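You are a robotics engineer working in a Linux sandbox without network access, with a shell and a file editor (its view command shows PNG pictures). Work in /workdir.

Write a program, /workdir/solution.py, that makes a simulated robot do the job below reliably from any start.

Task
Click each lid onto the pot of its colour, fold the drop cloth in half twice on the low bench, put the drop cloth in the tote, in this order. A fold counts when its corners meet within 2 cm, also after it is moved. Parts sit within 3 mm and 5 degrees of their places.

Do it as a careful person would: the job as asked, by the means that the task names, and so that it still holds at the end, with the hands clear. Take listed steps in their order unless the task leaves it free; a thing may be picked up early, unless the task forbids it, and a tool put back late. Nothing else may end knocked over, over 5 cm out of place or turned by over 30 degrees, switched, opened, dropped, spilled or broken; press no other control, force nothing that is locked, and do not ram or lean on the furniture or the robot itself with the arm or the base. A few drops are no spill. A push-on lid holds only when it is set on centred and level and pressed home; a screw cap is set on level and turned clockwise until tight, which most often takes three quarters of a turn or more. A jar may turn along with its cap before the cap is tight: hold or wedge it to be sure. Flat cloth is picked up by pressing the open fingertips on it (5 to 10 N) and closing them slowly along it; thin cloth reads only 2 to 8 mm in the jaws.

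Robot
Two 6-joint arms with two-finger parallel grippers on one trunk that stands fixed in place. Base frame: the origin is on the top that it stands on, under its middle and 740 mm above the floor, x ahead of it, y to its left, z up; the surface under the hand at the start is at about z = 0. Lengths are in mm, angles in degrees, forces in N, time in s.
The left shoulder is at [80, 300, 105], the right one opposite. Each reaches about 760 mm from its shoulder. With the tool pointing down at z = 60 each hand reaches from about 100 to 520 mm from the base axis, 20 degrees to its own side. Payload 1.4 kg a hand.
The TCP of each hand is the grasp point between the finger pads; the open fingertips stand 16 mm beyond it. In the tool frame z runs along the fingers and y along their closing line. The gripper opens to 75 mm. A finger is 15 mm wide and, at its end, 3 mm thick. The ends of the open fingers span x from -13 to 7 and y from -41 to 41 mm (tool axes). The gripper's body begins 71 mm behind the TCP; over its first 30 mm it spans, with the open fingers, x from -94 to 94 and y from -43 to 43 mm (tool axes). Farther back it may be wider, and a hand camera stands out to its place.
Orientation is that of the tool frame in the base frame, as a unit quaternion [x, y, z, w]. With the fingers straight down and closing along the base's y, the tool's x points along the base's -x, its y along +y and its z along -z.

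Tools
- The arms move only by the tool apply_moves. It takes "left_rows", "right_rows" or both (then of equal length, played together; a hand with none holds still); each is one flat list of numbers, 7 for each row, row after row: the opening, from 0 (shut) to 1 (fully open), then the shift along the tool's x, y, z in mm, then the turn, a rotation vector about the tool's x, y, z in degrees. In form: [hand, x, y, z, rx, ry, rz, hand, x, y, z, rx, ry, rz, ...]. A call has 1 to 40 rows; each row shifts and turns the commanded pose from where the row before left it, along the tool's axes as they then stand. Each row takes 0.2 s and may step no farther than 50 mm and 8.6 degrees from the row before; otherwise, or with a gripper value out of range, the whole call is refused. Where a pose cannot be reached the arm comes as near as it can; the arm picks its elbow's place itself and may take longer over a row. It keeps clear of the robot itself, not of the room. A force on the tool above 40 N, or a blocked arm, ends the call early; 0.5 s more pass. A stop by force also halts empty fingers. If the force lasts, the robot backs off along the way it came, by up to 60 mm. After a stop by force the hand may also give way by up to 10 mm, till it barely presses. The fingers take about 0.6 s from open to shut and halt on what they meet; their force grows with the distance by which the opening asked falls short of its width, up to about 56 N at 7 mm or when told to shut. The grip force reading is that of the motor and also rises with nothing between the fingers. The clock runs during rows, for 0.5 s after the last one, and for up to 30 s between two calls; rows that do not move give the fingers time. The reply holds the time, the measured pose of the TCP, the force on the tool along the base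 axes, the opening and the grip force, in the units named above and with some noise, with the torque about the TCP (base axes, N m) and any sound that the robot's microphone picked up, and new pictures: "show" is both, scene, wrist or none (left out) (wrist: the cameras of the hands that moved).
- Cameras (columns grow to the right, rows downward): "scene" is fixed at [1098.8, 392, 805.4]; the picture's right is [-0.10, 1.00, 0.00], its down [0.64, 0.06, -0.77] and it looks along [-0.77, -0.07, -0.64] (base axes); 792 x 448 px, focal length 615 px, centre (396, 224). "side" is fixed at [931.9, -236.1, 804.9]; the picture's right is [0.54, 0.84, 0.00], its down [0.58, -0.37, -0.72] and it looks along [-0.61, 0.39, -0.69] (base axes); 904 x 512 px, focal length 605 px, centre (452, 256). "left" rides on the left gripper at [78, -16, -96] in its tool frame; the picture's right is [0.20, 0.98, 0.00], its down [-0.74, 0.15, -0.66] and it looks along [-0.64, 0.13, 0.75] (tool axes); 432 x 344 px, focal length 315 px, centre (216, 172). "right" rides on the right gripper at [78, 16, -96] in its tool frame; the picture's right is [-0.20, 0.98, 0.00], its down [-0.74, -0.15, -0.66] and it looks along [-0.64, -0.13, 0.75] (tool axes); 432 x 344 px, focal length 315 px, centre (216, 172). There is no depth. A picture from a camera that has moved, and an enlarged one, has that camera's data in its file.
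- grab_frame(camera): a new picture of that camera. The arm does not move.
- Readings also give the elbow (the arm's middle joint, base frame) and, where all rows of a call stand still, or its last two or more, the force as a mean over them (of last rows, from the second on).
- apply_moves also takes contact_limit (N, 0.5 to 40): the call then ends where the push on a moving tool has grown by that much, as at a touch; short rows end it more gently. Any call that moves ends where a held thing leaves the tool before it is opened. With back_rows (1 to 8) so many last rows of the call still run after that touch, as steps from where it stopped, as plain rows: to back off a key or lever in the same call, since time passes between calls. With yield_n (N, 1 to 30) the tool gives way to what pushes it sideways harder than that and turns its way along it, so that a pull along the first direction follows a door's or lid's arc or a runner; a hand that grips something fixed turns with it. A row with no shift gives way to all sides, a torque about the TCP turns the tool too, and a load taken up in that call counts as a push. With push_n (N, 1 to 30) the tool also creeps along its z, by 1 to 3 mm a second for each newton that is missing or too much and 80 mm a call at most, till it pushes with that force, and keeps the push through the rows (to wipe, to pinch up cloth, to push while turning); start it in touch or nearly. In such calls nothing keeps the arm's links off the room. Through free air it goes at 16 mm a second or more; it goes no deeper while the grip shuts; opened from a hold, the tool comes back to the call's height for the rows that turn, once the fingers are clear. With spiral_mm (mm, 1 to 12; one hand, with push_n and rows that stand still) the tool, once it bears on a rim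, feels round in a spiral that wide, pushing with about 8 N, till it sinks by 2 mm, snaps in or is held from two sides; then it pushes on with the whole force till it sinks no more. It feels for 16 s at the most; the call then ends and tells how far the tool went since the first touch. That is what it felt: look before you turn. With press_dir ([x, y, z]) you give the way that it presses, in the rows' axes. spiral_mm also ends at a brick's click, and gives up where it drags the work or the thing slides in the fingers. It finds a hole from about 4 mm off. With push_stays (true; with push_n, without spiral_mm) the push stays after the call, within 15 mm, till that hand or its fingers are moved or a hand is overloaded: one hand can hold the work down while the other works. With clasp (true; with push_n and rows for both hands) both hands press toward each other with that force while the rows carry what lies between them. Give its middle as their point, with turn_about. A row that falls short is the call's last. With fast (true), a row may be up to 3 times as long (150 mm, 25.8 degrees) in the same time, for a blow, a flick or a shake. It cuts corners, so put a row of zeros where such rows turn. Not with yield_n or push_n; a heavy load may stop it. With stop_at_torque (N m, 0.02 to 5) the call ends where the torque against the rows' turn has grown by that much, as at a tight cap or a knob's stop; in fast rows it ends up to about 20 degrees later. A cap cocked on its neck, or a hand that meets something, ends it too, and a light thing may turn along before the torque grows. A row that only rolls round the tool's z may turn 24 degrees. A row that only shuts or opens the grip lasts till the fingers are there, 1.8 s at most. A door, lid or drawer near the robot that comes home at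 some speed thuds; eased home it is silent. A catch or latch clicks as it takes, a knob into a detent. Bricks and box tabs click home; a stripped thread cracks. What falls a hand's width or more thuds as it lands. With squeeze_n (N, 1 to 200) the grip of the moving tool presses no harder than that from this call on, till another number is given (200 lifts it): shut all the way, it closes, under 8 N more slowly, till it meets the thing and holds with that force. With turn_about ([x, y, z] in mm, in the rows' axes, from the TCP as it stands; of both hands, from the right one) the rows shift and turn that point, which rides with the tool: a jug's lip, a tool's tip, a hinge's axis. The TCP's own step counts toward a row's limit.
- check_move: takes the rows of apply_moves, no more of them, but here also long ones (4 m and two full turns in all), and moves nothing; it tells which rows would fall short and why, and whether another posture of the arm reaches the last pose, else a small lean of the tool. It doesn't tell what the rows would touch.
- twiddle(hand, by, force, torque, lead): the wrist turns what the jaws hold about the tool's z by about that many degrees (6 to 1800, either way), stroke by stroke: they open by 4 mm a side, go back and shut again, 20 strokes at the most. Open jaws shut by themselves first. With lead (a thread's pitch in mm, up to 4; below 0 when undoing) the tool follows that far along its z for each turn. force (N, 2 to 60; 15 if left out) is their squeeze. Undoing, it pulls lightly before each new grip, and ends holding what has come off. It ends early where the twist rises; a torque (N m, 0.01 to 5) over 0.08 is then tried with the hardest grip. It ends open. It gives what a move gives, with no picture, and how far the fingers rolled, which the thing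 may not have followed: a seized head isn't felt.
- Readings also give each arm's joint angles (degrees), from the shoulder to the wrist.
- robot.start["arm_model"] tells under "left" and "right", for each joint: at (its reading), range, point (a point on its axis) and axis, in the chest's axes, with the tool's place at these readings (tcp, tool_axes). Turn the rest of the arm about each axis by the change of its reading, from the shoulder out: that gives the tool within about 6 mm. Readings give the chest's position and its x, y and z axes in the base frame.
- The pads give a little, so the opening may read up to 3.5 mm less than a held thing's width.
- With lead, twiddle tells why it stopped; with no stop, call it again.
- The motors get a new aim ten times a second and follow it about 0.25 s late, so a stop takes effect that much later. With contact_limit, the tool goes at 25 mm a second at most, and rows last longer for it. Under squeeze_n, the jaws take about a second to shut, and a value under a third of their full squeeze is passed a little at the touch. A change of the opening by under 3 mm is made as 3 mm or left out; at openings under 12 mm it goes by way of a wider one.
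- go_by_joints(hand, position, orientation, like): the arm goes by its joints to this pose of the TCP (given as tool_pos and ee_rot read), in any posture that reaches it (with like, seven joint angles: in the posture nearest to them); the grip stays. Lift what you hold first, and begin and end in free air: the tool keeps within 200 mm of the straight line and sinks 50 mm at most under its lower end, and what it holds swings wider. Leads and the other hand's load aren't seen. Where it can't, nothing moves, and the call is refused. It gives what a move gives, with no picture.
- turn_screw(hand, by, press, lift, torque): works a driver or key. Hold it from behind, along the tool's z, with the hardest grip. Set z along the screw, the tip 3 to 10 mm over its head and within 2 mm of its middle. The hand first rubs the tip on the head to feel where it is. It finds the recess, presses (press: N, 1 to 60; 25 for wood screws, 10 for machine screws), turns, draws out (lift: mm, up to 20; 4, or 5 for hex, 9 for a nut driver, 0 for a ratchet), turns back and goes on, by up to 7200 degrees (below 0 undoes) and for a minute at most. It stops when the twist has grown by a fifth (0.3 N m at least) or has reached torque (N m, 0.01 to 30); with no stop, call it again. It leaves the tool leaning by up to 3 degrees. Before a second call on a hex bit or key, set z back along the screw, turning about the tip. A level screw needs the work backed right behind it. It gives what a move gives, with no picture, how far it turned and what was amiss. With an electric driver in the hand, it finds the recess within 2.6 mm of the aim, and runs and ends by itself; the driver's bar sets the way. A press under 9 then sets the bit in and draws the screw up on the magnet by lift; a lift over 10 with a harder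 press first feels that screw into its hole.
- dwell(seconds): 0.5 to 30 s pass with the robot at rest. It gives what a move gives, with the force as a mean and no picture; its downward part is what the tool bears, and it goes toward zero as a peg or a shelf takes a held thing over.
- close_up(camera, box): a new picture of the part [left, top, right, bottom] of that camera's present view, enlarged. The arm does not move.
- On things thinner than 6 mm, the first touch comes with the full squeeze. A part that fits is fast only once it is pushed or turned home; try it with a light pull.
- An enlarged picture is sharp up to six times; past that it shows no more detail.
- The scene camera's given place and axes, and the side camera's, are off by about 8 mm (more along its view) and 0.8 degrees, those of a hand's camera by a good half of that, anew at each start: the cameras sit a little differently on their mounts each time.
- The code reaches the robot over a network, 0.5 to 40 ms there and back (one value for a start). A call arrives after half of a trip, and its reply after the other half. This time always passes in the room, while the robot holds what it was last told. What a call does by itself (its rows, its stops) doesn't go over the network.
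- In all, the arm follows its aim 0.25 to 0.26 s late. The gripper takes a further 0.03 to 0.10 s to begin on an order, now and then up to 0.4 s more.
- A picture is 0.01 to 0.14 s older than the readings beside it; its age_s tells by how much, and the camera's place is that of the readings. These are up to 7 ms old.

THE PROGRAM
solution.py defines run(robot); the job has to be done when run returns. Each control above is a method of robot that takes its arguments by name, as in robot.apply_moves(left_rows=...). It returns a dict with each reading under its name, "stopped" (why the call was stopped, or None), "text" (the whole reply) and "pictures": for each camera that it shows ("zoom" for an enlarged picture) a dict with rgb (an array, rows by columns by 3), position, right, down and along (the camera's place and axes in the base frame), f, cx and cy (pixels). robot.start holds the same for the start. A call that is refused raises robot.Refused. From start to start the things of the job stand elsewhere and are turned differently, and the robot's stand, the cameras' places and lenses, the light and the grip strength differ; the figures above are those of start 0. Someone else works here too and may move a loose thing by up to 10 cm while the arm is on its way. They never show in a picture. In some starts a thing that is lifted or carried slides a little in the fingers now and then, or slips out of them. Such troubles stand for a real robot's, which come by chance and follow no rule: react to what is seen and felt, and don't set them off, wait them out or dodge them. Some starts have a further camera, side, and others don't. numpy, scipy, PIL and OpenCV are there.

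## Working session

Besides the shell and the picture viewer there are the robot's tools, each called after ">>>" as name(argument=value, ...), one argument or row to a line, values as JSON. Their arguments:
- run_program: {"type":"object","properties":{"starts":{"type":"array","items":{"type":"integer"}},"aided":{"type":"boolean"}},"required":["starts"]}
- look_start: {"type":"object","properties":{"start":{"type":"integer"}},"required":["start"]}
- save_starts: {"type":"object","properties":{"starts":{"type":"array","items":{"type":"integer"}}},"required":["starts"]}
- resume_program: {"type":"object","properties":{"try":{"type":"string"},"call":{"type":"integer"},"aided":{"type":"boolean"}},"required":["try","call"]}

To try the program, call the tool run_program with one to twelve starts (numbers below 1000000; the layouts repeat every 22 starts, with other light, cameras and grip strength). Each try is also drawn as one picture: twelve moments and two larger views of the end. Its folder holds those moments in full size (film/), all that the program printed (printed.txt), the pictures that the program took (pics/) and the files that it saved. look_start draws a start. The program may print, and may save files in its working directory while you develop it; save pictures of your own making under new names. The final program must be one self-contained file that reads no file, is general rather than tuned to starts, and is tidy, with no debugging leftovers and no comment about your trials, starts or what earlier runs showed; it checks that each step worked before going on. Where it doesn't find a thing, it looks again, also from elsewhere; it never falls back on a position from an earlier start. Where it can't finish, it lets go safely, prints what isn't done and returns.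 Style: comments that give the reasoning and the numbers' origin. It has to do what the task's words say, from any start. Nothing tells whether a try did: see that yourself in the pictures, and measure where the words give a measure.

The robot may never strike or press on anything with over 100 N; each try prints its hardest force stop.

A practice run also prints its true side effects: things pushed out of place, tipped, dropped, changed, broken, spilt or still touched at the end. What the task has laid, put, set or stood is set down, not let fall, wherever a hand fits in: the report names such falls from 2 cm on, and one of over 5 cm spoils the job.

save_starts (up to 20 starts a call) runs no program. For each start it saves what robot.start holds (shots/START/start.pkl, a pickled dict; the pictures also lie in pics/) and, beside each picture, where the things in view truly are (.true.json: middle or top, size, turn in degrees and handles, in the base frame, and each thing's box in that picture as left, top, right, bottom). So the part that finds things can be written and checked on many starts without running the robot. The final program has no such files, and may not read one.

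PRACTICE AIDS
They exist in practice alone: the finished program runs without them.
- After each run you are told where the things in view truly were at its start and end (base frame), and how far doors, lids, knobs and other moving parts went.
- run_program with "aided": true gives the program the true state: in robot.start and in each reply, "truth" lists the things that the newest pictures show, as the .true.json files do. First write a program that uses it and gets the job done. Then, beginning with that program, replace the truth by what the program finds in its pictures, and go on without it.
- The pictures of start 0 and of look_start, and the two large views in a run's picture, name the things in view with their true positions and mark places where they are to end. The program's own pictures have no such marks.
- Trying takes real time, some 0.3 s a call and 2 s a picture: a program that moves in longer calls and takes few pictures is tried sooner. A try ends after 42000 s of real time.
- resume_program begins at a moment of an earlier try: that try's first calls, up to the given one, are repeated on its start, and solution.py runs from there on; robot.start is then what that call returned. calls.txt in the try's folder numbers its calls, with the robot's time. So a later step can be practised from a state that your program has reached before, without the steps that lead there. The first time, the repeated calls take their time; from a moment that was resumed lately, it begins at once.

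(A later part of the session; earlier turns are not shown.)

```bash
cd /workdir/dev; cat > d4.py <<'E'
from lay import *
m=state('079_start0',lib.Stower,'lids')
print(m.board_pose,m.board,m.tote.place,m.lids,m.middle,m.near.name, LAY[0])
m.tote.errors if 0 else 0
import traceback
try: m.plan_fold()
except Trouble as e: traceback.print_exc()
for n in range(22): print(n,LAY[n][0][:2],LAY[n][1][:2],LAY[n][2],end=' | ')
print()
F=pickle.load(open('folds.pkl','rb'))
for n in F: print(n,F[n][0][:2],int(F[n][1]/DEG),end=' | ')
E
python3 d4.py; grep -n "tote\|TROUBLE" ../runs/079_start0/notes.txt | head -12 | cut -c1-200;  grep -n "def find_tote" -A42 ../src/d_survey.py
```

```text
(array([366., -35.,   0.]), np.float64(-3.1403223138349468)) [364. -50.   0.] [343. 743.   0.] {} [353. 347.   0.] left ([365.0, -35.0, 9.0], [348.0, 734.0, 4.0], 92.0)
0 [365.0, -35.0] [348.0, 734.0] 92.0 | 1 [465.0, -485.0] [486.0, 257.0] 76.0 | 2 [465.0, -485.0] [467.0, 241.0] 88.0 | 3 [365.0, -135.0] [373.0, 594.0] 106.0 | 4 [415.0, -135.0] [398.0, 597.0] 105.0 | 5 [465.0, -485.0] [507.0, 243.0] 88.0 | 6 [465.0, -485.0] [498.0, 195.0] 97.0 | 7 [365.0, -85.0] [346.0, 700.0] 80.0 | 8 [465.0, -485.0] [492.0, 191.0] 97.0 | 9 [365.0, -35.0] [365.0, 694.0] 95.0 | 10 [465.0, -485.0] [480.0, 238.0] 87.0 | 11 [415.0, -135.0] [390.0, 640.0] 82.0 | 12 [415.0, -135.0] [399.0, 645.0] 72.0 | 13 [415.0, -85.0] [460.0, 671.0] 97.0 | 14 [465.0, -485.0] [470.0, 280.0] 91.0 | 15 [365.0, -35.0] [416.0, 680.0] 79.0 | 16 [415.0, -185.0] [407.0, 605.0] 104.0 | 17 [365.0, -85.0] [380.0, 607.0] 80.0 | 18 [365.0, -85.0] [326.0, 707.0] 87.0 | 19 [365.0, -185.0] [400.0, 551.0] 109.0 | 20 [465.0, -485.0] [460.0, 272.0] 88.0 | 21 [365.0, -35.0] [347.0, 678.0] 86.0 | 
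0 [220. 160.] -20 | 1 [230. -54.] 35 | 2 [240. -52.] 29 | 3 [220.  80.] -20 | 4 [250.  71.] -20 | 5 [230. -61.] 35 | 6 [310. -35.] 14 | 7 [210. 128.] -20 | 8 [310. -37.] 14 | 9 [220. 160.] -20 | 10 [240. -54.] 29 | 11 [210. 132.] -35 | 12 [210. 135.] -35 | 13 [250. 133.] -20 | 14 [260. -22.] 29 | 15 [210. 152.] -14 | 16 [210. 100.] -35 | 17 [210. 121.] -20 | 18 [200. 131.] -20 | 19 [180.  73.] -35 | 20 [260. -36.] 29 | 21 [220. 162.] -20 | 1:8: tote 1.00 [343.  738.3  -0.4]
52:184: tote 1.00 [343.4 746.1  -0. ]
53:184: TROUBLE the arms find no room for the cloth
55:188: tote 1.00 [343.4 746.2  -0. ]
56:188: TROUBLE the arms find no room for the cloth
58:192: tote 1.00 [343.4 746.2  -0. ]
59:192: TROUBLE the arms find no room for the cloth
61:196: tote 1.00 [343.4 746.2  -0.1]
62:196: TROUBLE the arms find no room for the cloth
64:200: tote 1.00 [343.4 746.2  -0. ]
65:200: TROUBLE the arms find no room for the cloth
67:204: tote 1.00 [343.4 746.2  -0. ]
324:    def find_tote(self, around):
325-        """Whether the fixed cameras show the tote about there."""
326-        shots = self.fixed_shots(box_corners(around + 30 * UP, [280, 260, 30]))
327-        found, sure = max((seek_tote(shot, around) for shot in shots), key=lambda pair: pair[1],
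328-                          default=(None, 0))
329-        if sure > 0.5:
330-            self.things = [thing for thing in self.things if thing is not self.tote] + [found]
331-            self.tote = found
332-            for shot in shots:
333-                for reach in (20, 10, 4):
334-                    seen = match_all(shot, [found], reach)
335-                    adjust(self.sightings + seen, [found.pose, *self.cameras.values()], 2)
336-                self.sightings += seen
337-        note('tote', sure, found and found.place)
338-        return sure > 0.5
339-
340-    def survey(self):
341-        self.things = [Clutter]
342-        x, y = grid(np.arange(200, 651, 75), np.arange(-600, 851, 75))
343-        self.park(np.c_[x, y, 0 * x])
344-        shots = self.fixed_shots()
345-        board = densest(shots, ("red", "yellow", "green"), 110)
346-        tote = densest(shots, ("blue",), 90)
347-        self.park(np.vstack([square_round(board, 160, 40, 20), square_round(tote, 150, 100, 30)]))
348-
349-        shots = self.fixed_shots(box_corners(board + 30 * UP, [260, 220, 30]))
350-        for shot in sorted(shots, key=lambda s: s.mm_per_pixel(board) / s.axes[2, 2] ** 2):
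351-            self.add_shot(shot, 45, board)
352-        if self.pots:
353-            board = at_height(np.mean([body.place for body in self.bodies], 0), 0)
354-        self.board = board
355-        self.find_tote(tote)
356-        for arm in sorted(self.arms, key=lambda arm: norm(arm.base - board)):
357-            self.calibrate(arm, board)
358-            self.park(square_round(board, 160, 40, 20), [arm])
359-        self.find_lids(list({s.shot: None for s in self.sightings}))
360-        if self.pots and self.lids:
361-            self.lid_side = unit(np.median([lid.place for lid in self.lids.values()], 0)
362-                                 - np.mean([pot.place for pot in self.pots.values()], 0))
363-
364-    @property
365-    def board_pose(self):
366-        """The board's middle and yaw. The pots stand in a row along it, 36 mm off its middle,Traceback (most recent call last):
  File "/workdir/dev/d4.py", line 6, in <module>
    try: m.plan_fold()
         ~~~~~~~~~~~^^
  File "/workdir/dev/lib.py", line 2636, in plan_fold
    return cheapest(self.frames(np.arange(-45, 46, 5), 10), lying, holding, folding)
  File "/workdir/dev/lib.py", line 2112, in cheapest
    raise Trouble("the arms find no room for the cloth")
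lib.Trouble: the arms find no room for the cloth
```

```bash
cd /workdir/dev; cat > cn.py <<'E'
"""candidates with strips of darkness and labels"""
from kept import *
from lib import *
lib.note=lambda *a:None
out=[]
for run in sys.argv[1:]:
    for s in shots(run):
        if s.name.split(':')[0]!=run.replace('_start','/') or not s.hand or s.corners is None or s.tag: continue
        r=s.ray(s.size*[.5,.28])
        if r[2]>-0.5: continue
        c=s.place-r*s.place[2]/r[2];d=norm(c-s.place)
        ch=Chart(s,at_height(c,0),80 if d<210 else 170,lambda p:100+0*p[...,0],0.75 if d<210 else 1.25)
        blue=s.sample(s.scores['blue'],ch.places)>0.3;ch.seen&=~(cv2.dilate(blue.astype(np.uint8),np.ones((7,7)))>0);ch.cloth*=ch.seen
        for k in ch.corners(c,60 if d<210 else 150,0,np.pi):
            strips=[]
            for side in (-1,1):
                ahead,o=k.edge(side);insets=np.arange(1,18.1,.5)
                P=k.place+np.arange(10,48,1.5)[:,None,None]*ahead-insets[:,None]*o
                apart=max(2.,2.2*s.mm_per_pixel(k.place))*o
                m,*sd=(ch.at(ch.light,P+j*apart) for j in (0,-1,1))
                strips.append((np.minimum(*sd)-m,ch.at(ch.seen,P).min(1)>.9))
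            T=np.array(s.corners,float);T2=s.place+(T-s.place)*(s.place[2]-1)/np.maximum(s.place[2]-T[:,2:],1)
            e=norm(T2-k.place);j=e.argmin()
            g=square_round(k.place,50,1.,1.);im=np.dstack([s.sample(s.rgb[...,q].astype(np.float32),g).reshape(101,101) for q in range(3)]).astype(np.uint8)
            out.append(dict(name=s.name,d=d,k=k,strips=strips,err=e[j],z=T[j,2],j=j,im=im))
    print(run,len(out),flush=True)
pickle.dump(out,open('cn_%s.pkl'%sys.argv[1],'wb'))
E
(OMP_NUM_THREADS=1 python3 cn.py 079_start16 079_start17 079_start8 079_start20 044_start1 044_start6 042_start26 &  OMP_NUM_THREADS=1 python3 cn.py 079_start2 044_start0 044_start13 044_start19 044_start4 044_start7 042_start15 042_start33; wait) 2>&1 | tail -20
```

```text
079_start2 163
079_start16 211
044_start0 308
079_start17 374
044_start13 449
044_start19 557
079_start8 578
044_start4 689
079_start20 767
044_start7 844
044_start1 896
042_start15 1026
044_start6 990
042_start26 1086
042_start33 1193
```

```bash
cd /workdir/dev; cat > cm.py <<'E'
from kept import *
from lib import *
from scipy.ndimage import maximum_filter1d
C=[c for f in glob.glob('cn_*.pkl') for c in pickle.load(open(f,'rb'))]
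ins=np.arange(1,18.1,.5)
def dp(D,seen,lo=5,hi=14,cap=.03,a=2,b=25,floor=-.02):
    D=D[a:b][seen[a:b]][:,(ins>=lo)&(ins<=hi)]
    if len(D)<6: return 0
    s=0*D[0]
    for r in np.clip(D,floor,cap): s=r+maximum_filter1d(s,3)
    return s.max()/max(len(D),12)
pos=np.array([c['err']<24 and c['z']<22 for c in C]);neg=np.array([c['err']>35 for c in C]);close=np.array([c['d']<210 for c in C])
ang=np.array([c['k'].angle/DEG for c in C]);st=np.array([c['k'].straight for c in C]);old=np.array([c['k'].flat for c in C]);lik=np.array([c['k'].likely for c in C])
def rep(t,m): print('%-40s'%t,'close',(m&pos&close).sum(),(m&neg&close).sum(),'far',(m&pos&~close).sum(),(m&neg&~close).sum())
if __name__=='__main__':
  rep('all',pos|neg);rep('old',old);rep('likely',lik)
  for kw in (dict(),dict(lo=3,hi=16),dict(cap=.02),dict(b=18),dict(lo=3,hi=16,b=18,cap=.02),dict(cap=.05)):
    h=np.array([[dp(*s,**kw) for s in c['strips']] for c in C]).min(1)
    for th in (.008,.011,.014,.017):
        rep('%s %.3f'%(kw,th),(h>th)&(ang>55)&(ang<118))
  h=np.array([[dp(*s,lo=3,hi=16) for s in c['strips']] for c in C]).min(1)
  m=(h>.014)&(ang>55)&(ang<118)
  ims=[]
  for t,sel in (('+',m&pos&~old),('X',m&neg),('miss',~m&pos&(abs(ang-90)<20)&(st>.5))):
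    for i in np.flatnonzero(sel)[:64]:
        c=C[i];im=c['im'].copy();cv2.putText(im,'%s %.1f %d %.1f'%(t,h[i]*100,ang[i],st[i]),(1,10),0,.33,(255,0,255),1);ims.append(im)
    ims+=[im*0]*(-len(ims)%16)
  sheet(ims,16,'/workdir/view/a.png')
E
python3 cm.py
```

```text
all                                      close 243 154 far 486 1175
old                                      close 154 1 far 161 3
likely                                   close 172 11 far 199 40
{} 0.008                                 close 182 10 far 228 32
{} 0.011                                 close 176 6 far 204 16
{} 0.014                                 close 169 5 far 193 7
{} 0.017                                 close 164 3 far 176 5
{'lo': 3, 'hi': 16} 0.008                close 185 17 far 242 62
{'lo': 3, 'hi': 16} 0.011                close 181 11 far 219 34
{'lo': 3, 'hi': 16} 0.014                close 174 8 far 199 19
{'lo': 3, 'hi': 16} 0.017                close 170 6 far 182 10
{'cap': 0.02} 0.008                      close 172 6 far 201 14
{'cap': 0.02} 0.011                      close 163 5 far 184 6
{'cap': 0.02} 0.014                      close 149 1 far 168 5
{'cap': 0.02} 0.017                      close 141 0 far 136 3
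{'b': 18} 0.008                          close 179 11 far 235 38
{'b': 18} 0.011                          close 175 5 far 213 26
{'b': 18} 0.014                          close 170 5 far 198 17
{'b': 18} 0.017                          close 167 4 far 183 11
{'lo': 3, 'hi': 16, 'b': 18, 'cap': 0.02} 0.008 close 179 14 far 218 32
{'lo': 3, 'hi': 16, 'b': 18, 'cap': 0.02} 0.011 close 174 9 far 198 23
{'lo': 3, 'hi': 16, 'b': 18, 'cap': 0.02} 0.014 close 163 6 far 176 10
{'lo': 3, 'hi': 16, 'b': 18, 'cap': 0.02} 0.017 close 148 1 far 140 6
{'cap': 0.05} 0.008                      close 187 14 far 253 63
{'cap': 0.05} 0.011                      close 184 12 far 230 51
{'cap': 0.05} 0.014                      close 180 11 far 213 27
{'cap': 0.05} 0.017                      close 177 6 far 197 16
```

View /workdir/view/a.png

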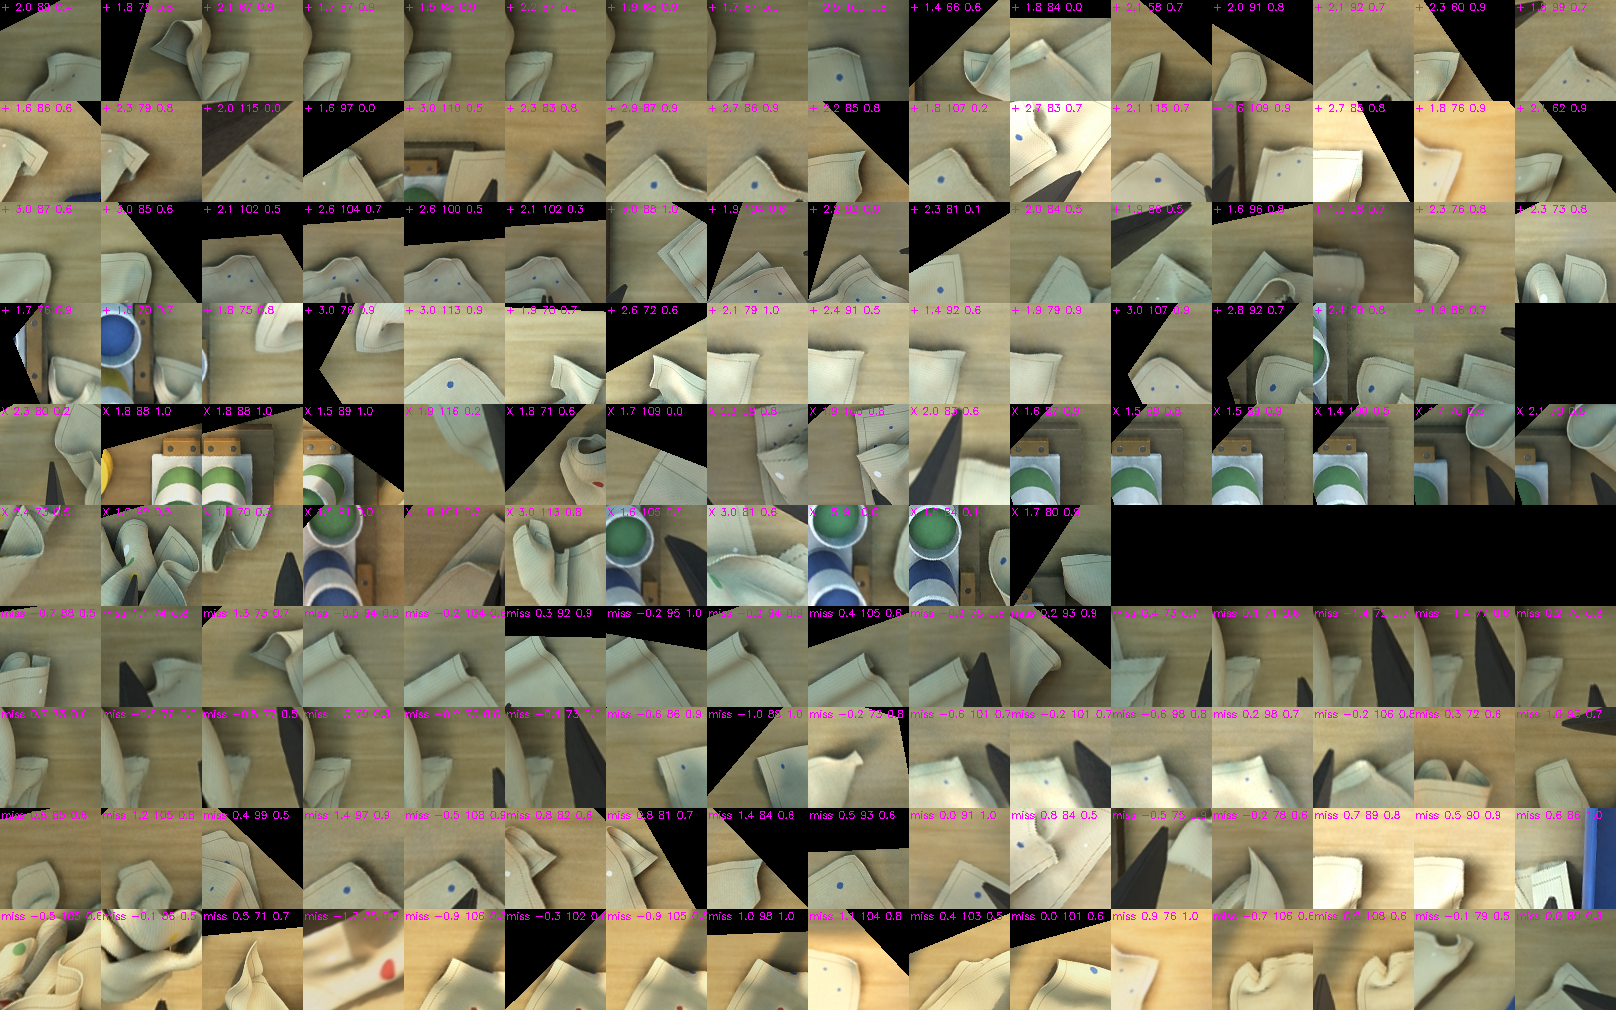

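```bash
cd /workdir/dev; cat > d5.py <<'E'
import runpy,sys,os,traceback
os.environ['QUIET']='1'
from replay import *
G=runpy.run_path('/workdir/solution.py');g=G['run'].__globals__;np=g['np']
H=g['Hands'];old=H.tip_path
def tp(self,arm,tips,wish=None):
    w=arm.wish
    try: return old(self,arm,tips,wish)
    except g['Trouble']:
        t,v,tb=sys.exc_info();L=tb.tb_next.tb_frame.f_locals
        P=np.array(L['path']);e=g['norm'](L['place']+L['tool']@g['TIP']-L['tips'])
        for k in range(0,len(e),2): print(k,L['tips'][k],'%.1f'%e[k],P[k+1]/g['DEG'])
        print(arm.low/g['DEG'],arm.high/g['DEG'],arm.q/g['DEG']);traceback.print_stack(limit=4);raise End('x')
H.tip_path=tp
try: G['run'](Replay(sys.argv[1],470))
except End as e: print(e)
E
time python3 d5.py 079_start16 2>&1 | tail -45; grep -n "def tool_axes" -A14 ../src/a_core.py; rm -f lids.pkl short.pkl
```

```text
  File "/workdir/solution.py", line 2744, in double_over
    self.carry_edge(aimed, width, span - 15, [(60, 120), (130, 0.75 * hang), (20, hang + 30)],
  File "/workdir/solution.py", line 2642, in carry_edge
    self.carry(ways, **options)
  File "/workdir/solution.py", line 1758, in carry
    paths = {arm: self.tip_path(arm, through([arm.tip, *stops], max(4, 48 // len(stops))),
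  File "/workdir/dev/d5.py", line 13, in tp
    print(arm.low/g['DEG'],arm.high/g['DEG'],arm.q/g['DEG']);traceback.print_stack(limit=4);raise End('x')
saved lids after own call 0
saved short after own call 0
0 [435.7 -39.6 189.6] 9.7 [ 28.6  22.3 -29.5 -21.5  25.5  62.1]
2 [411.7 -33.2 180.4] 18.5 [ 31.5  23.7 -31.7 -21.3  17.   30.1]
4 [387.7 -26.9 171.1] 11.1 [ 36.   25.1 -33.  -16.8   5.6  -1.9]
6 [363.8 -20.6 161.8] 0.0 [ 42.   28.7 -37.   -7.8  -4.9 -24.2]
8 [339.8 -14.2 152.5] 0.0 [ 44.8  27.3 -32.8  -7.7  -5.5 -27.6]
10 [315.9  -7.9 143.2] 0.0 [ 47.8  26.1 -29.   -7.8  -5.7 -31.2]
12 [291.9  -1.6 133.9] 0.0 [ 50.8  25.  -25.2  -8.1  -5.9 -35.1]
14 [267.9   4.7 124.6] 0.0 [ 54.1  23.1 -20.3  -9.9  -6.3 -38.7]
16 [259.8   5.7 134.5] 0.0 [ 55.4  20.7 -19.2 -10.1  -6.7 -39.6]
18 [267.3   1.3 163.5] 0.0 [ 54.9  17.9 -22.   -9.2  -7.6 -36. ]
20 [274.9  -3.  192.4] 0.0 [ 54.3  15.4 -25.1  -8.5  -8.4 -32.4]
22 [282.5  -7.4 221.4] 0.0 [ 53.5  13.4 -28.8  -7.8  -8.9 -28.9]
24 [290.1 -11.8 250.4] 0.0 [ 52.7  11.6 -32.4  -7.7  -9.1 -25.3]
26 [297.6 -16.2 279.3] 0.0 [ 51.8  10.3 -36.6  -7.7  -9.1 -21.8]
28 [305.2 -20.5 308.3] 0.0 [ 50.7   9.6 -41.3  -7.7  -8.8 -18.4]
30 [312.8 -24.9 337.3] 0.0 [ 49.5   9.5 -46.6  -7.7  -8.3 -15.1]
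32 [310.6 -23.7 361. ] 0.0 [ 50.    9.1 -50.4  -8.1  -8.  -13.1]
34 [298.7 -16.8 379.4] 0.0 [ 52.2   7.1 -50.4 -10.2  -8.  -12. ]
36 [286.8  -9.9 397.8] 0.0 [ 54.5   5.2 -50.4 -12.5  -7.9 -10.8]
38 [274.9  -3.  416.2] 0.0 [ 56.6   3.6 -50.4 -15.   -7.6  -9.3]
40 [263.    3.8 434.6] 0.0 [ 58.7   2.2 -50.4 -17.7  -7.   -7.7]
42 [251.1  10.7 453. ] 0.0 [ 60.6   0.9 -50.4 -20.6  -6.   -5.9]
44 [239.2  17.6 471.4] 0.0 [ 62.3  -0.1 -50.4 -23.6  -4.6  -4. ]
46 [227.3  24.5 489.8] 0.0 [ 63.8  -1.  -50.4 -26.9  -2.8  -2.1]
[-148.  -88.  -57. -178.  -88. -118.] [173. 118.  85.  -2.  88. 118.] [ 27.7  21.5 -27.9 -20.5  28.2  78.1]
x
72:def tool_axes(yaw, lean=0.0, swing=0.0):
73-    """The hand turned by yaw about the vertical, its tips leant ahead about the
74-    closing line and swung sideways."""
75-    return turn(2, yaw) @ turn(1, -np.asarray(lean, float)) @ turn(0, swing) @ DOWN
76-
77-
78-def grid(*axes):
79-    return [a.ravel() for a in np.meshgrid(*axes, indexing="ij")]
80-
81-
82-def box_corners(centre, half):
83-    signs = np.array(list(itertools.product((-1, 1), repeat=3)))
84-    return np.asarray(centre, float) + signs * half
85-
86-
real	0m31.433s
user	0m30.416s
sys	0m0.721s
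```

```bash
cd /workdir; grep -n "^from\|^import" src/a_core.py; cat > /tmp/e1.py <<'E'
from sub import *
sub('a_core.py','map_coordinates','map_coordinates, maximum_filter1d')
# hems
between('g_chart.py','''        for k, side in enumerate((-1, 1)):
            corner.hems[k] = self.stitches(corner, side, HEM''','    def top_corner','''        corner.hems = np.array([self.stitches(corner, side) for side in (-1, 1)])
        return corner

    def stitches(self, corner, side):
        """How much darker than its two sides the best wavy line just inside an edge is."""
        ahead, out = corner.edge(side)
        points = (corner.place + np.arange(13, 47, 1.5)[:, None, None] * ahead
                  - (HEM + np.arange(-5, 6.1, 0.5))[:, None] * out)
        apart = max(2.0, 2.2 * self.shot.mm_per_pixel(corner.place)) * out
        middle, *sides = (self.at(self.light, points + k * apart) for k in (0, -1, 1))
        seen = self.at(self.seen, points).min(1) > 0.9
        # Clipped, so that a short, dark crease does not pass for a line.
        sums = np.zeros(points.shape[1])
        for darkness in np.clip(np.minimum(*sides) - middle, -0.02, 0.03)[seen]:
            sums = darkness + maximum_filter1d(sums, 3)
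        return sums.max() / max(seen.sum(), 12)

''')
sub('g_chart.py','''        for k, side in enumerate((-1, 1)):
            corner.hems[k] = self.stitches(corner, side, np.arange(5, 24, 0.5)).max()
''','')
sub('g_chart.py','self.hems.min() > 0.012 and 55 < self.angle / DEG < 115 and self.straight > 0.45','self.hems.min() > 0.013 and 55 < self.angle / DEG < 117 and self.straight > 0.25')
sub('g_chart.py','(self.hems.min() > 0 or self.hems.max() > 0.03)','(self.hems.min() > 0.005 or self.hems.max() > 0.02)')
# paths
sub('f_hands.py','''        highs = tool_axes(heading(tips - arm.base), 70 * DEG + 0 * tips[:, 2])
        share = np.clip((tips[:, 2:] - 130) / 380, 0, 1)
        path = [arm.q]
        for tip, axes in zip(tips, lows @ from_rotvec(to_rotvec(lows.swapaxes(1, 2) @ highs) * share)):
            path.append(posture(arm, tip, axes, path[-1]))
        place, tool = arm.forward(np.array(path[1:]))
        if norm(place + tool @ TIP - tips).max() > 15:''','''        # Rolled so, the jaws lie flat in the plane of the hanging cloth.
        roll = -70 * DEG * np.sin(arm.hold.yaw) if arm.hold else 0.0
        highs = tool_axes(heading(tips - arm.base), 70 * DEG + 0 * tips[:, 2]) @ turn(2, roll)
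        axes = blend(lows, highs, (tips[:, 2] - 130) / 380)
        path = [arm.q]
        for tip, wanted in zip(tips, blend(arm.pose[1], axes, np.arange(1, len(tips) + 1) / 20)):
            path.append(posture(arm, tip, wanted, path[-1]))
        place, tool = arm.forward(np.array(path[1:]))
        if norm(place + tool @ TIP - tips).max() > 40:''')
sub('f_hands.py','''def yaw_of(tool):''','''def blend(start, end, shares):
    """Tool axes so far on the way from start to end."""
    return start @ from_rotvec(to_rotvec(start.swapaxes(-1, -2) @ end) * np.clip(shares, 0, 1)[:, None])


def yaw_of(tool):''')
# spreading
sub('h_spread.py','''ANY_WAY = {"spread": 45, "both_ways": True}  # how a hand may face where that doesn't matter
''','''# How a hand may face where only the hold matters.
ANY_SCOOP, ANY_NIP = {"spread": 45, "both_ways": True}, {"spread": 25, "both_ways": True}
''')
sub('h_spread.py','''    there and holds well, but leaves a ridge."""''','''    there, but can crush a single corner for good."""''')
sub('h_spread.py','arm.for_tip(place + 42 * UP, tool)))\n        return tool,','arm.for_tip(hover, tool)))\n        return tool,')
sub('h_spread.py','''        self.set_jaws({arm: pinch.opening}, 2)
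''','''        self.set_jaws({arm: pinch.opening}, 2)
        hover = place + 42 * tool[:, 2] / tool[2, 2]  # back along the fingers, the corner stays in view
''')
between('h_spread.py','    def take_end(','    def let_go(','''    def take_end(self, arm, end):
        """Pinches an end of the cloth, whatever its shape; after a miss, farther in."""
        if end.flat and self.try_corner(arm, end):
            return
        for deeper in (0, 25):
            tool, chart = self.approach(arm, end, scoop(20), **ANY_SCOOP)
            seen = self.find_end(chart, end.place, end.inward, 30)
            if seen and (seen.flat or not end.flat):
                end = seen
            if deeper:
                end = Corner(end.place + deeper * along(end.inward), end.inward)
            if self.close_on(arm, end, scoop(20), tool):
                return
        raise Trouble("the fingers missed the cloth")

    def try_corner(self, arm, corner):
        """Nips a corner if it looks right from close by too. Gives it, or None."""
        pinch = nip(1, self.near.side * (1 if arm is self.near else -1))
        for _ in range(2):
            try:
                tool, chart = self.approach(arm, corner, pinch, **ANY_NIP)
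            except Trouble as trouble:
                note('no approach', corner, trouble)
                return None
            corners = chart.corners(corner.place, 30, corner.inward, 32 * DEG)
            note('close', corners)
            close = next((c for c in corners if c.flat or c.square and corner.flat), None)
            close = close or corner.flat and chart.stack(corner, 25)
            if not close:
                return None
            corner = close
            if self.close_on(arm, corner, pinch, tool):
                arm.hold.neat = True
                return corner
        return None

    def take_corner(self, arm, places, wanted=None):
        """Looks at these places in turn, and pinches the first flat corner that is wanted, or
        else another."""
        def candidates():
            others = []
            for place in places:
                self.set_jaws({arm: JAW})
                shot = self.look_at(arm, place, heading(place - arm.base), self.drapes(70), 300)
                corners = self.chart(shot, place, 180).corners(place, 160, 0, np.pi) if shot else []
                note('corners', arm.name, place, corners)
                for corner in corners:
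                    if corner.likely and (not wanted or wanted(corner)):
                        yield corner
                    elif corner.likely:
                        others.append(corner)
            yield from sorted(others, key=lambda corner: not corner.flat)

        tried = []
        for corner in candidates():
            if all(norm(corner.place - old.place) > 25 or corner.flat > old.flat for old in tried):
                tried.append(corner)
                taken = self.try_corner(arm, corner)
                if taken:
                    return taken
        return None

''')
between('h_spread.py','    def take_any_end(','    def find_end(','''    def ends_for(self, arm, places):
        """The ends of this patch of cloth that the hand can take, the best first, with their
        costs. A thin end that sticks out is likely a single layer close to a corner."""
        centre, options = places.mean(0), []
        for way in RING[::2]:
            end = outermost(places, way)
            place = end.place + 20 * along(end.inward)
            # Behind the heap an end may be only its top; the end last held has led nowhere.
            cost = ((norm(places - end.place) < 70).sum() / 40 - norm(end.place - centre) / 20
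                    + 3 * way @ unit(centre - arm.base) + shortfall(self.room(place), 40, 15)
                    + shortfall(norm(end.place - arm.dropped), 130, 0) / 3
                    + self.strain_at_bench(arm, place, end.inward, opening=60, **ANY_SCOOP)[0][0] / 4)
            options.append((cost, end))
        ends = []
        for cost, end in sorted(options, key=lambda option: option[0]):
            if cost < np.inf and all(norm(end.place - other.place) > 110 for _, other in ends):
                ends.append((cost, end))
        return ends

    def take_any_end(self):
        """A hand takes a flat corner, or else some end; the near hand if it can."""
        places = self.find_cloth()
        if len(places) < 400:
            raise Trouble("the cloth is not in sight")
        for arm in sorted(self.arms, key=lambda arm: norm(arm.base - places.mean(0)) - 60 * (arm is self.near)):
            ends = [end for _, end in self.ends_for(arm, places)]
            if ends:
                self.among([Layer(100)], lambda: self.park(places[::200], [self.other(arm)]))
            if self.take_corner(arm, [end.place for end in ends[:4]]):
                return
            for end in ends[:3]:
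                with suppress(Trouble):
                    return self.take_end(arm, self.look_for_end(arm, end, 40) or end)
        raise Trouble("no end of the cloth is to be had")

''')
sub('h_spread.py','self.take_end(taker, end, **ANY_WAY)','self.take_end(taker, end)')
sub('h_spread.py','''            return sum(self.strain_at_bench(taker, f(*at), f.yaw + f.side * inward)[0]
''','''            return sum(self.strain_at_bench(taker, f(*at), f.yaw + f.side * inward + np.pi / 2, 15, True, 41)[0]
''')
sub('h_spread.py','''lambda corner: wanted(corner, frame),
                                  inset=18, spread=30)''','''lambda corner: wanted(corner, frame))''')
sub('h_spread.py','''        way = 1 if taker is self.far else -1
        holds = {taker: (0,''','''        way, fit = 1 if taker is self.far else -1, taker.hold.fit
        holds = {taker: (0,''')
sub('h_spread.py','taker.hold.fit = meant','taker.hold.fit = fit and meant')
sub('h_spread.py','''            if short and fit:
                self.take_lower_corner(fit[0], span)''','''            if short:
                self.take_lower_corner(fit[0] if fit else near, span)''')
# folding
sub('i_fold.py','shortfall(-norm(far), -600, -700)','shortfall(-norm(far), -600, -750)')
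sub('i_fold.py','''    def double_over(self, frame, width, sags, strain):''','''    def double_over(self, frame, width, strain, both_ways=False):''')
sub('i_fold.py''',''' sags: how much lower each hand must go."""''','''"""''')
sub('i_fold.py','''arm.hold.yaw, alone=True,
''','''arm.hold.yaw, alone=True, both_ways=both_ways,
''')
sub('i_fold.py','''        aimed, lower, least = frame, {}, strain(frame)[0]
''','''        aimed, lower, least = frame, {}, strain(frame)[0]
        sags = np.zeros(2)  # how much lower each hand must go
''')
between('i_fold.py','''            sags = np.clip(sags + 0.75''','        # A hold that is twisted','''            # It lands 2 mm farther back for each mm of sag, and a tilt swings it sideways.
            change = np.clip(sags + 0.45 * ahead, -45, 85) - sags
            sags = sags + change
            aimed = Frames(aimed(0, -across.mean() - 1.5 * (change[0] - change[1])), frame.yaw, frame.side)
''')
sub('i_fold.py','''            # Cloth leaves a raised hand upward and loops over, which takes up some 30 mm.
            lower = self.double_over(frame, SHORT, np.full(2, 30.0), self.strain_at_edge)''','''            lower = self.double_over(frame, SHORT, self.strain_at_edge, both_ways=True)''')
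sub('i_fold.py','self.double_over(frame, width, np.zeros(2), self.strain_of_both_folds)','self.double_over(frame, width, self.strain_of_both_folds)')
between('i_fold.py','''        q = arm.for_tip(tip, tools)
        cost = (np.abs(off) / 5 + tilt / 8''','    def turn_over','''        # Out of reach, the hand stays short of the place.
        for short in (0, 15, 30, 45, 60):
            q = arm.for_tip(tip - short * unit(at_height(tip - arm.base, 0)), tools)
            cost = (np.abs(off) / 5 + tilt / 8 + shortfall(arm.room_in_joints(q) / DEG, 14, 5) / 2
                    + np.nan_to_num(norm(q - last)) / (30 * DEG))
            if fence is not None:
                cost += shortfall(norm(fence) - self.bulge(arm, tools, fence, 10), 90, 40) / 8
            good = np.isfinite(cost)
            q, cost = q[good], cost[good]
            if good.any():
                cost += shortfall(self.clearance(arm, q, 30, touch=30), 20, 5) / 3
                if beside is not None:
                    cost += shortfall(self.gap_between(arm, q, beside), 35, 5) / 3
            if np.isfinite(cost).any():
                return q[cost.argmin()]
        raise Trouble(f"the {arm.name} hand finds no room over the cloth")

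''')
between('j_stow.py','''            # Out of reach, the hand stays''','        return postures','''            postures.append(self.upright(arm, stop, heading(tail - tip) + arm.hold.yaw, postures[-1]))
''')
sub('z_run.py','''    while True:
        try:''','''    for attempt in itertools.count(1):
        try:''')
sub('z_run.py','worker.reply["clock"] > PATIENCE:','worker.reply["clock"] > PATIENCE or attempt > 25:')
E
PYTHONPATH=. python3 /tmp/e1.py; sh full.sh; cd dev; python3 - <<'E'
from lay import *
t=tool_axes(0.,70*DEG)@turn(2,-70*DEG);print(yaw_of(tool_axes(0.)@turn(2,-70*DEG))/DEG)
for s in (0,2,8,16,17,20):
    m=state('079_start%d'%s,lib.Stower,'lids');print(s);t=time.time()
    m.plan_fold()
    for taker in (m.near,m.far):
        def regrip(taker,holds,inward,wanted): m.plan_flap(taker,holds,inward)
        m.regrip=regrip;taker.hold=types.SimpleNamespace(fit=True)
        for f in (lambda:m.take_flap(taker,580,False),lambda:m.take_flap(taker,480,True),lambda:m.take_lower_corner(taker,310)):
            try: f()
            except Trouble as e: print(taker.name,e)
    print(time.time()-t)
E
```

```text
1:import itertools
2:from contextlib import suppress
3:from functools import cached_property
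5:import cv2
6:import numpy as np
7:from scipy.ndimage import binary_fill_holes, map_coordinates
8:from scipy.spatial.transform import Rotation
70.0
0
frame [240. 157.   0.] -10.0 cost 42.42066974014344
frame [290. 287.   0.] 0.0 cost 3.25
frame [330. 347.   0.] 0.0 cost 5.916666666666667
frame [370. 447.   0.] -10.0 cost 6.306363163672229
frame [290. 167.   0.] -10.0 cost 24.680564007407423
frame [390. 147.   0.] -20.0 cost 30.144537757454014
frame [270. 187.   0.] -29.999999999999996 cost 22.58498821232756
6.052605867385864
2Traceback (most recent call last):
  File "<stdin>", line 5, in <module>
  File "/workdir/dev/lib.py", line 2658, in plan_fold
    return cheapest(self.frames(np.arange(-45, 46, 5), 10), lying, holding, folding)
                    ~~~~~~~~~~~^^^^^^^^^^^^^^^^^^^^^^^^^^^
  File "/workdir/dev/lib.py", line 2157, in frames
    x, y, yaw = grid(np.arange(130, 620, step), self.middle[1] + np.arange(-400, 401, step),
                                                ^^^^^^^^^^^
    val = self.func(instance)
  File "/workdir/dev/lib.py", line 2137, in middle
    return at_height((self.board + self.tote.place) / 2, 0)
                                   ^^^^^^^^^^^^^^^
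AttributeError: 'NoneType' object has no attribute 'place'
```

```bash
cd /workdir; ls; wc -l src/*.py; cat full.sh mk.sh; ls exp | tail -50; ls dev
```

```text
bak
build.py
dev
exp
full.sh
mk.sh
pics
runs
shots
solution.py
src
start0
sub.py
truth.py
view
   312 src/a_core.py
   271 src/b_motion.py
   382 src/c_sight.py
   389 src/d_survey.py
   248 src/e_lids.py
   220 src/f_hands.py
   215 src/g_chart.py
   517 src/h_spread.py
   406 src/i_fold.py
   105 src/j_stow.py
    35 src/z_run.py
  3100 total
cd /workdir; sed 's/^def run(robot)/def main(robot)/' src/z_run.py | sh mk.sh
cd /workdir; cat exp/util.py - > exp/_x.py; python3 build.py exp/_x.py
_x.py
c0.py
c1.py
cross.py
e1.py
e2.py
e3.py
e4.py
f1.py
f2.py
f3.py
lab_cross.py
lab_drag.py
lab_flip.py
lab_pinch.py
lab_stow.py
lab_sweep.py
lab_turn.py
lab_twist.py
lab_way.py
sol020.py
util.py
__pycache__
an1.py
an10.py
an11.py
an2.py
an3.py
an4.py
an5.py
an6.py
an7.py
an8.py
an9.py
at.py
cam.py
cd.pkl
cd.py
cm.py
cn.py
cn_079_start16.pkl
cn_079_start2.pkl
crop.py
cs.pkl
cs.py
cv.py
d1.py
d2.py
d3.py
d4.py
d5.py
dbg.py
devtools.py
folds.pkl
gr.py
kept.py
kin.py
ks.py
land.py
lay.py
layouts.pkl
lib.py
lw.py
ly.py
nt.sh
ov.sh
pics.py
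pinches.py
pk.py
pl.py
pl10.py
pl11.py
pl2.py
pl3.py
pl4.py
pl5.py
pl6.py
pl7.py
pl8.py
pl9.py
pnp.pkl
pots0.py
pt.py
replay.py
rob.py
rp.py
sh1.py
t1.py
tc.py
tr.py
two.py
v1.py
v2.py
v3.py
v4.py
v5.py
v6.py
zc.py
zf.py
zh.py
zl.py
```

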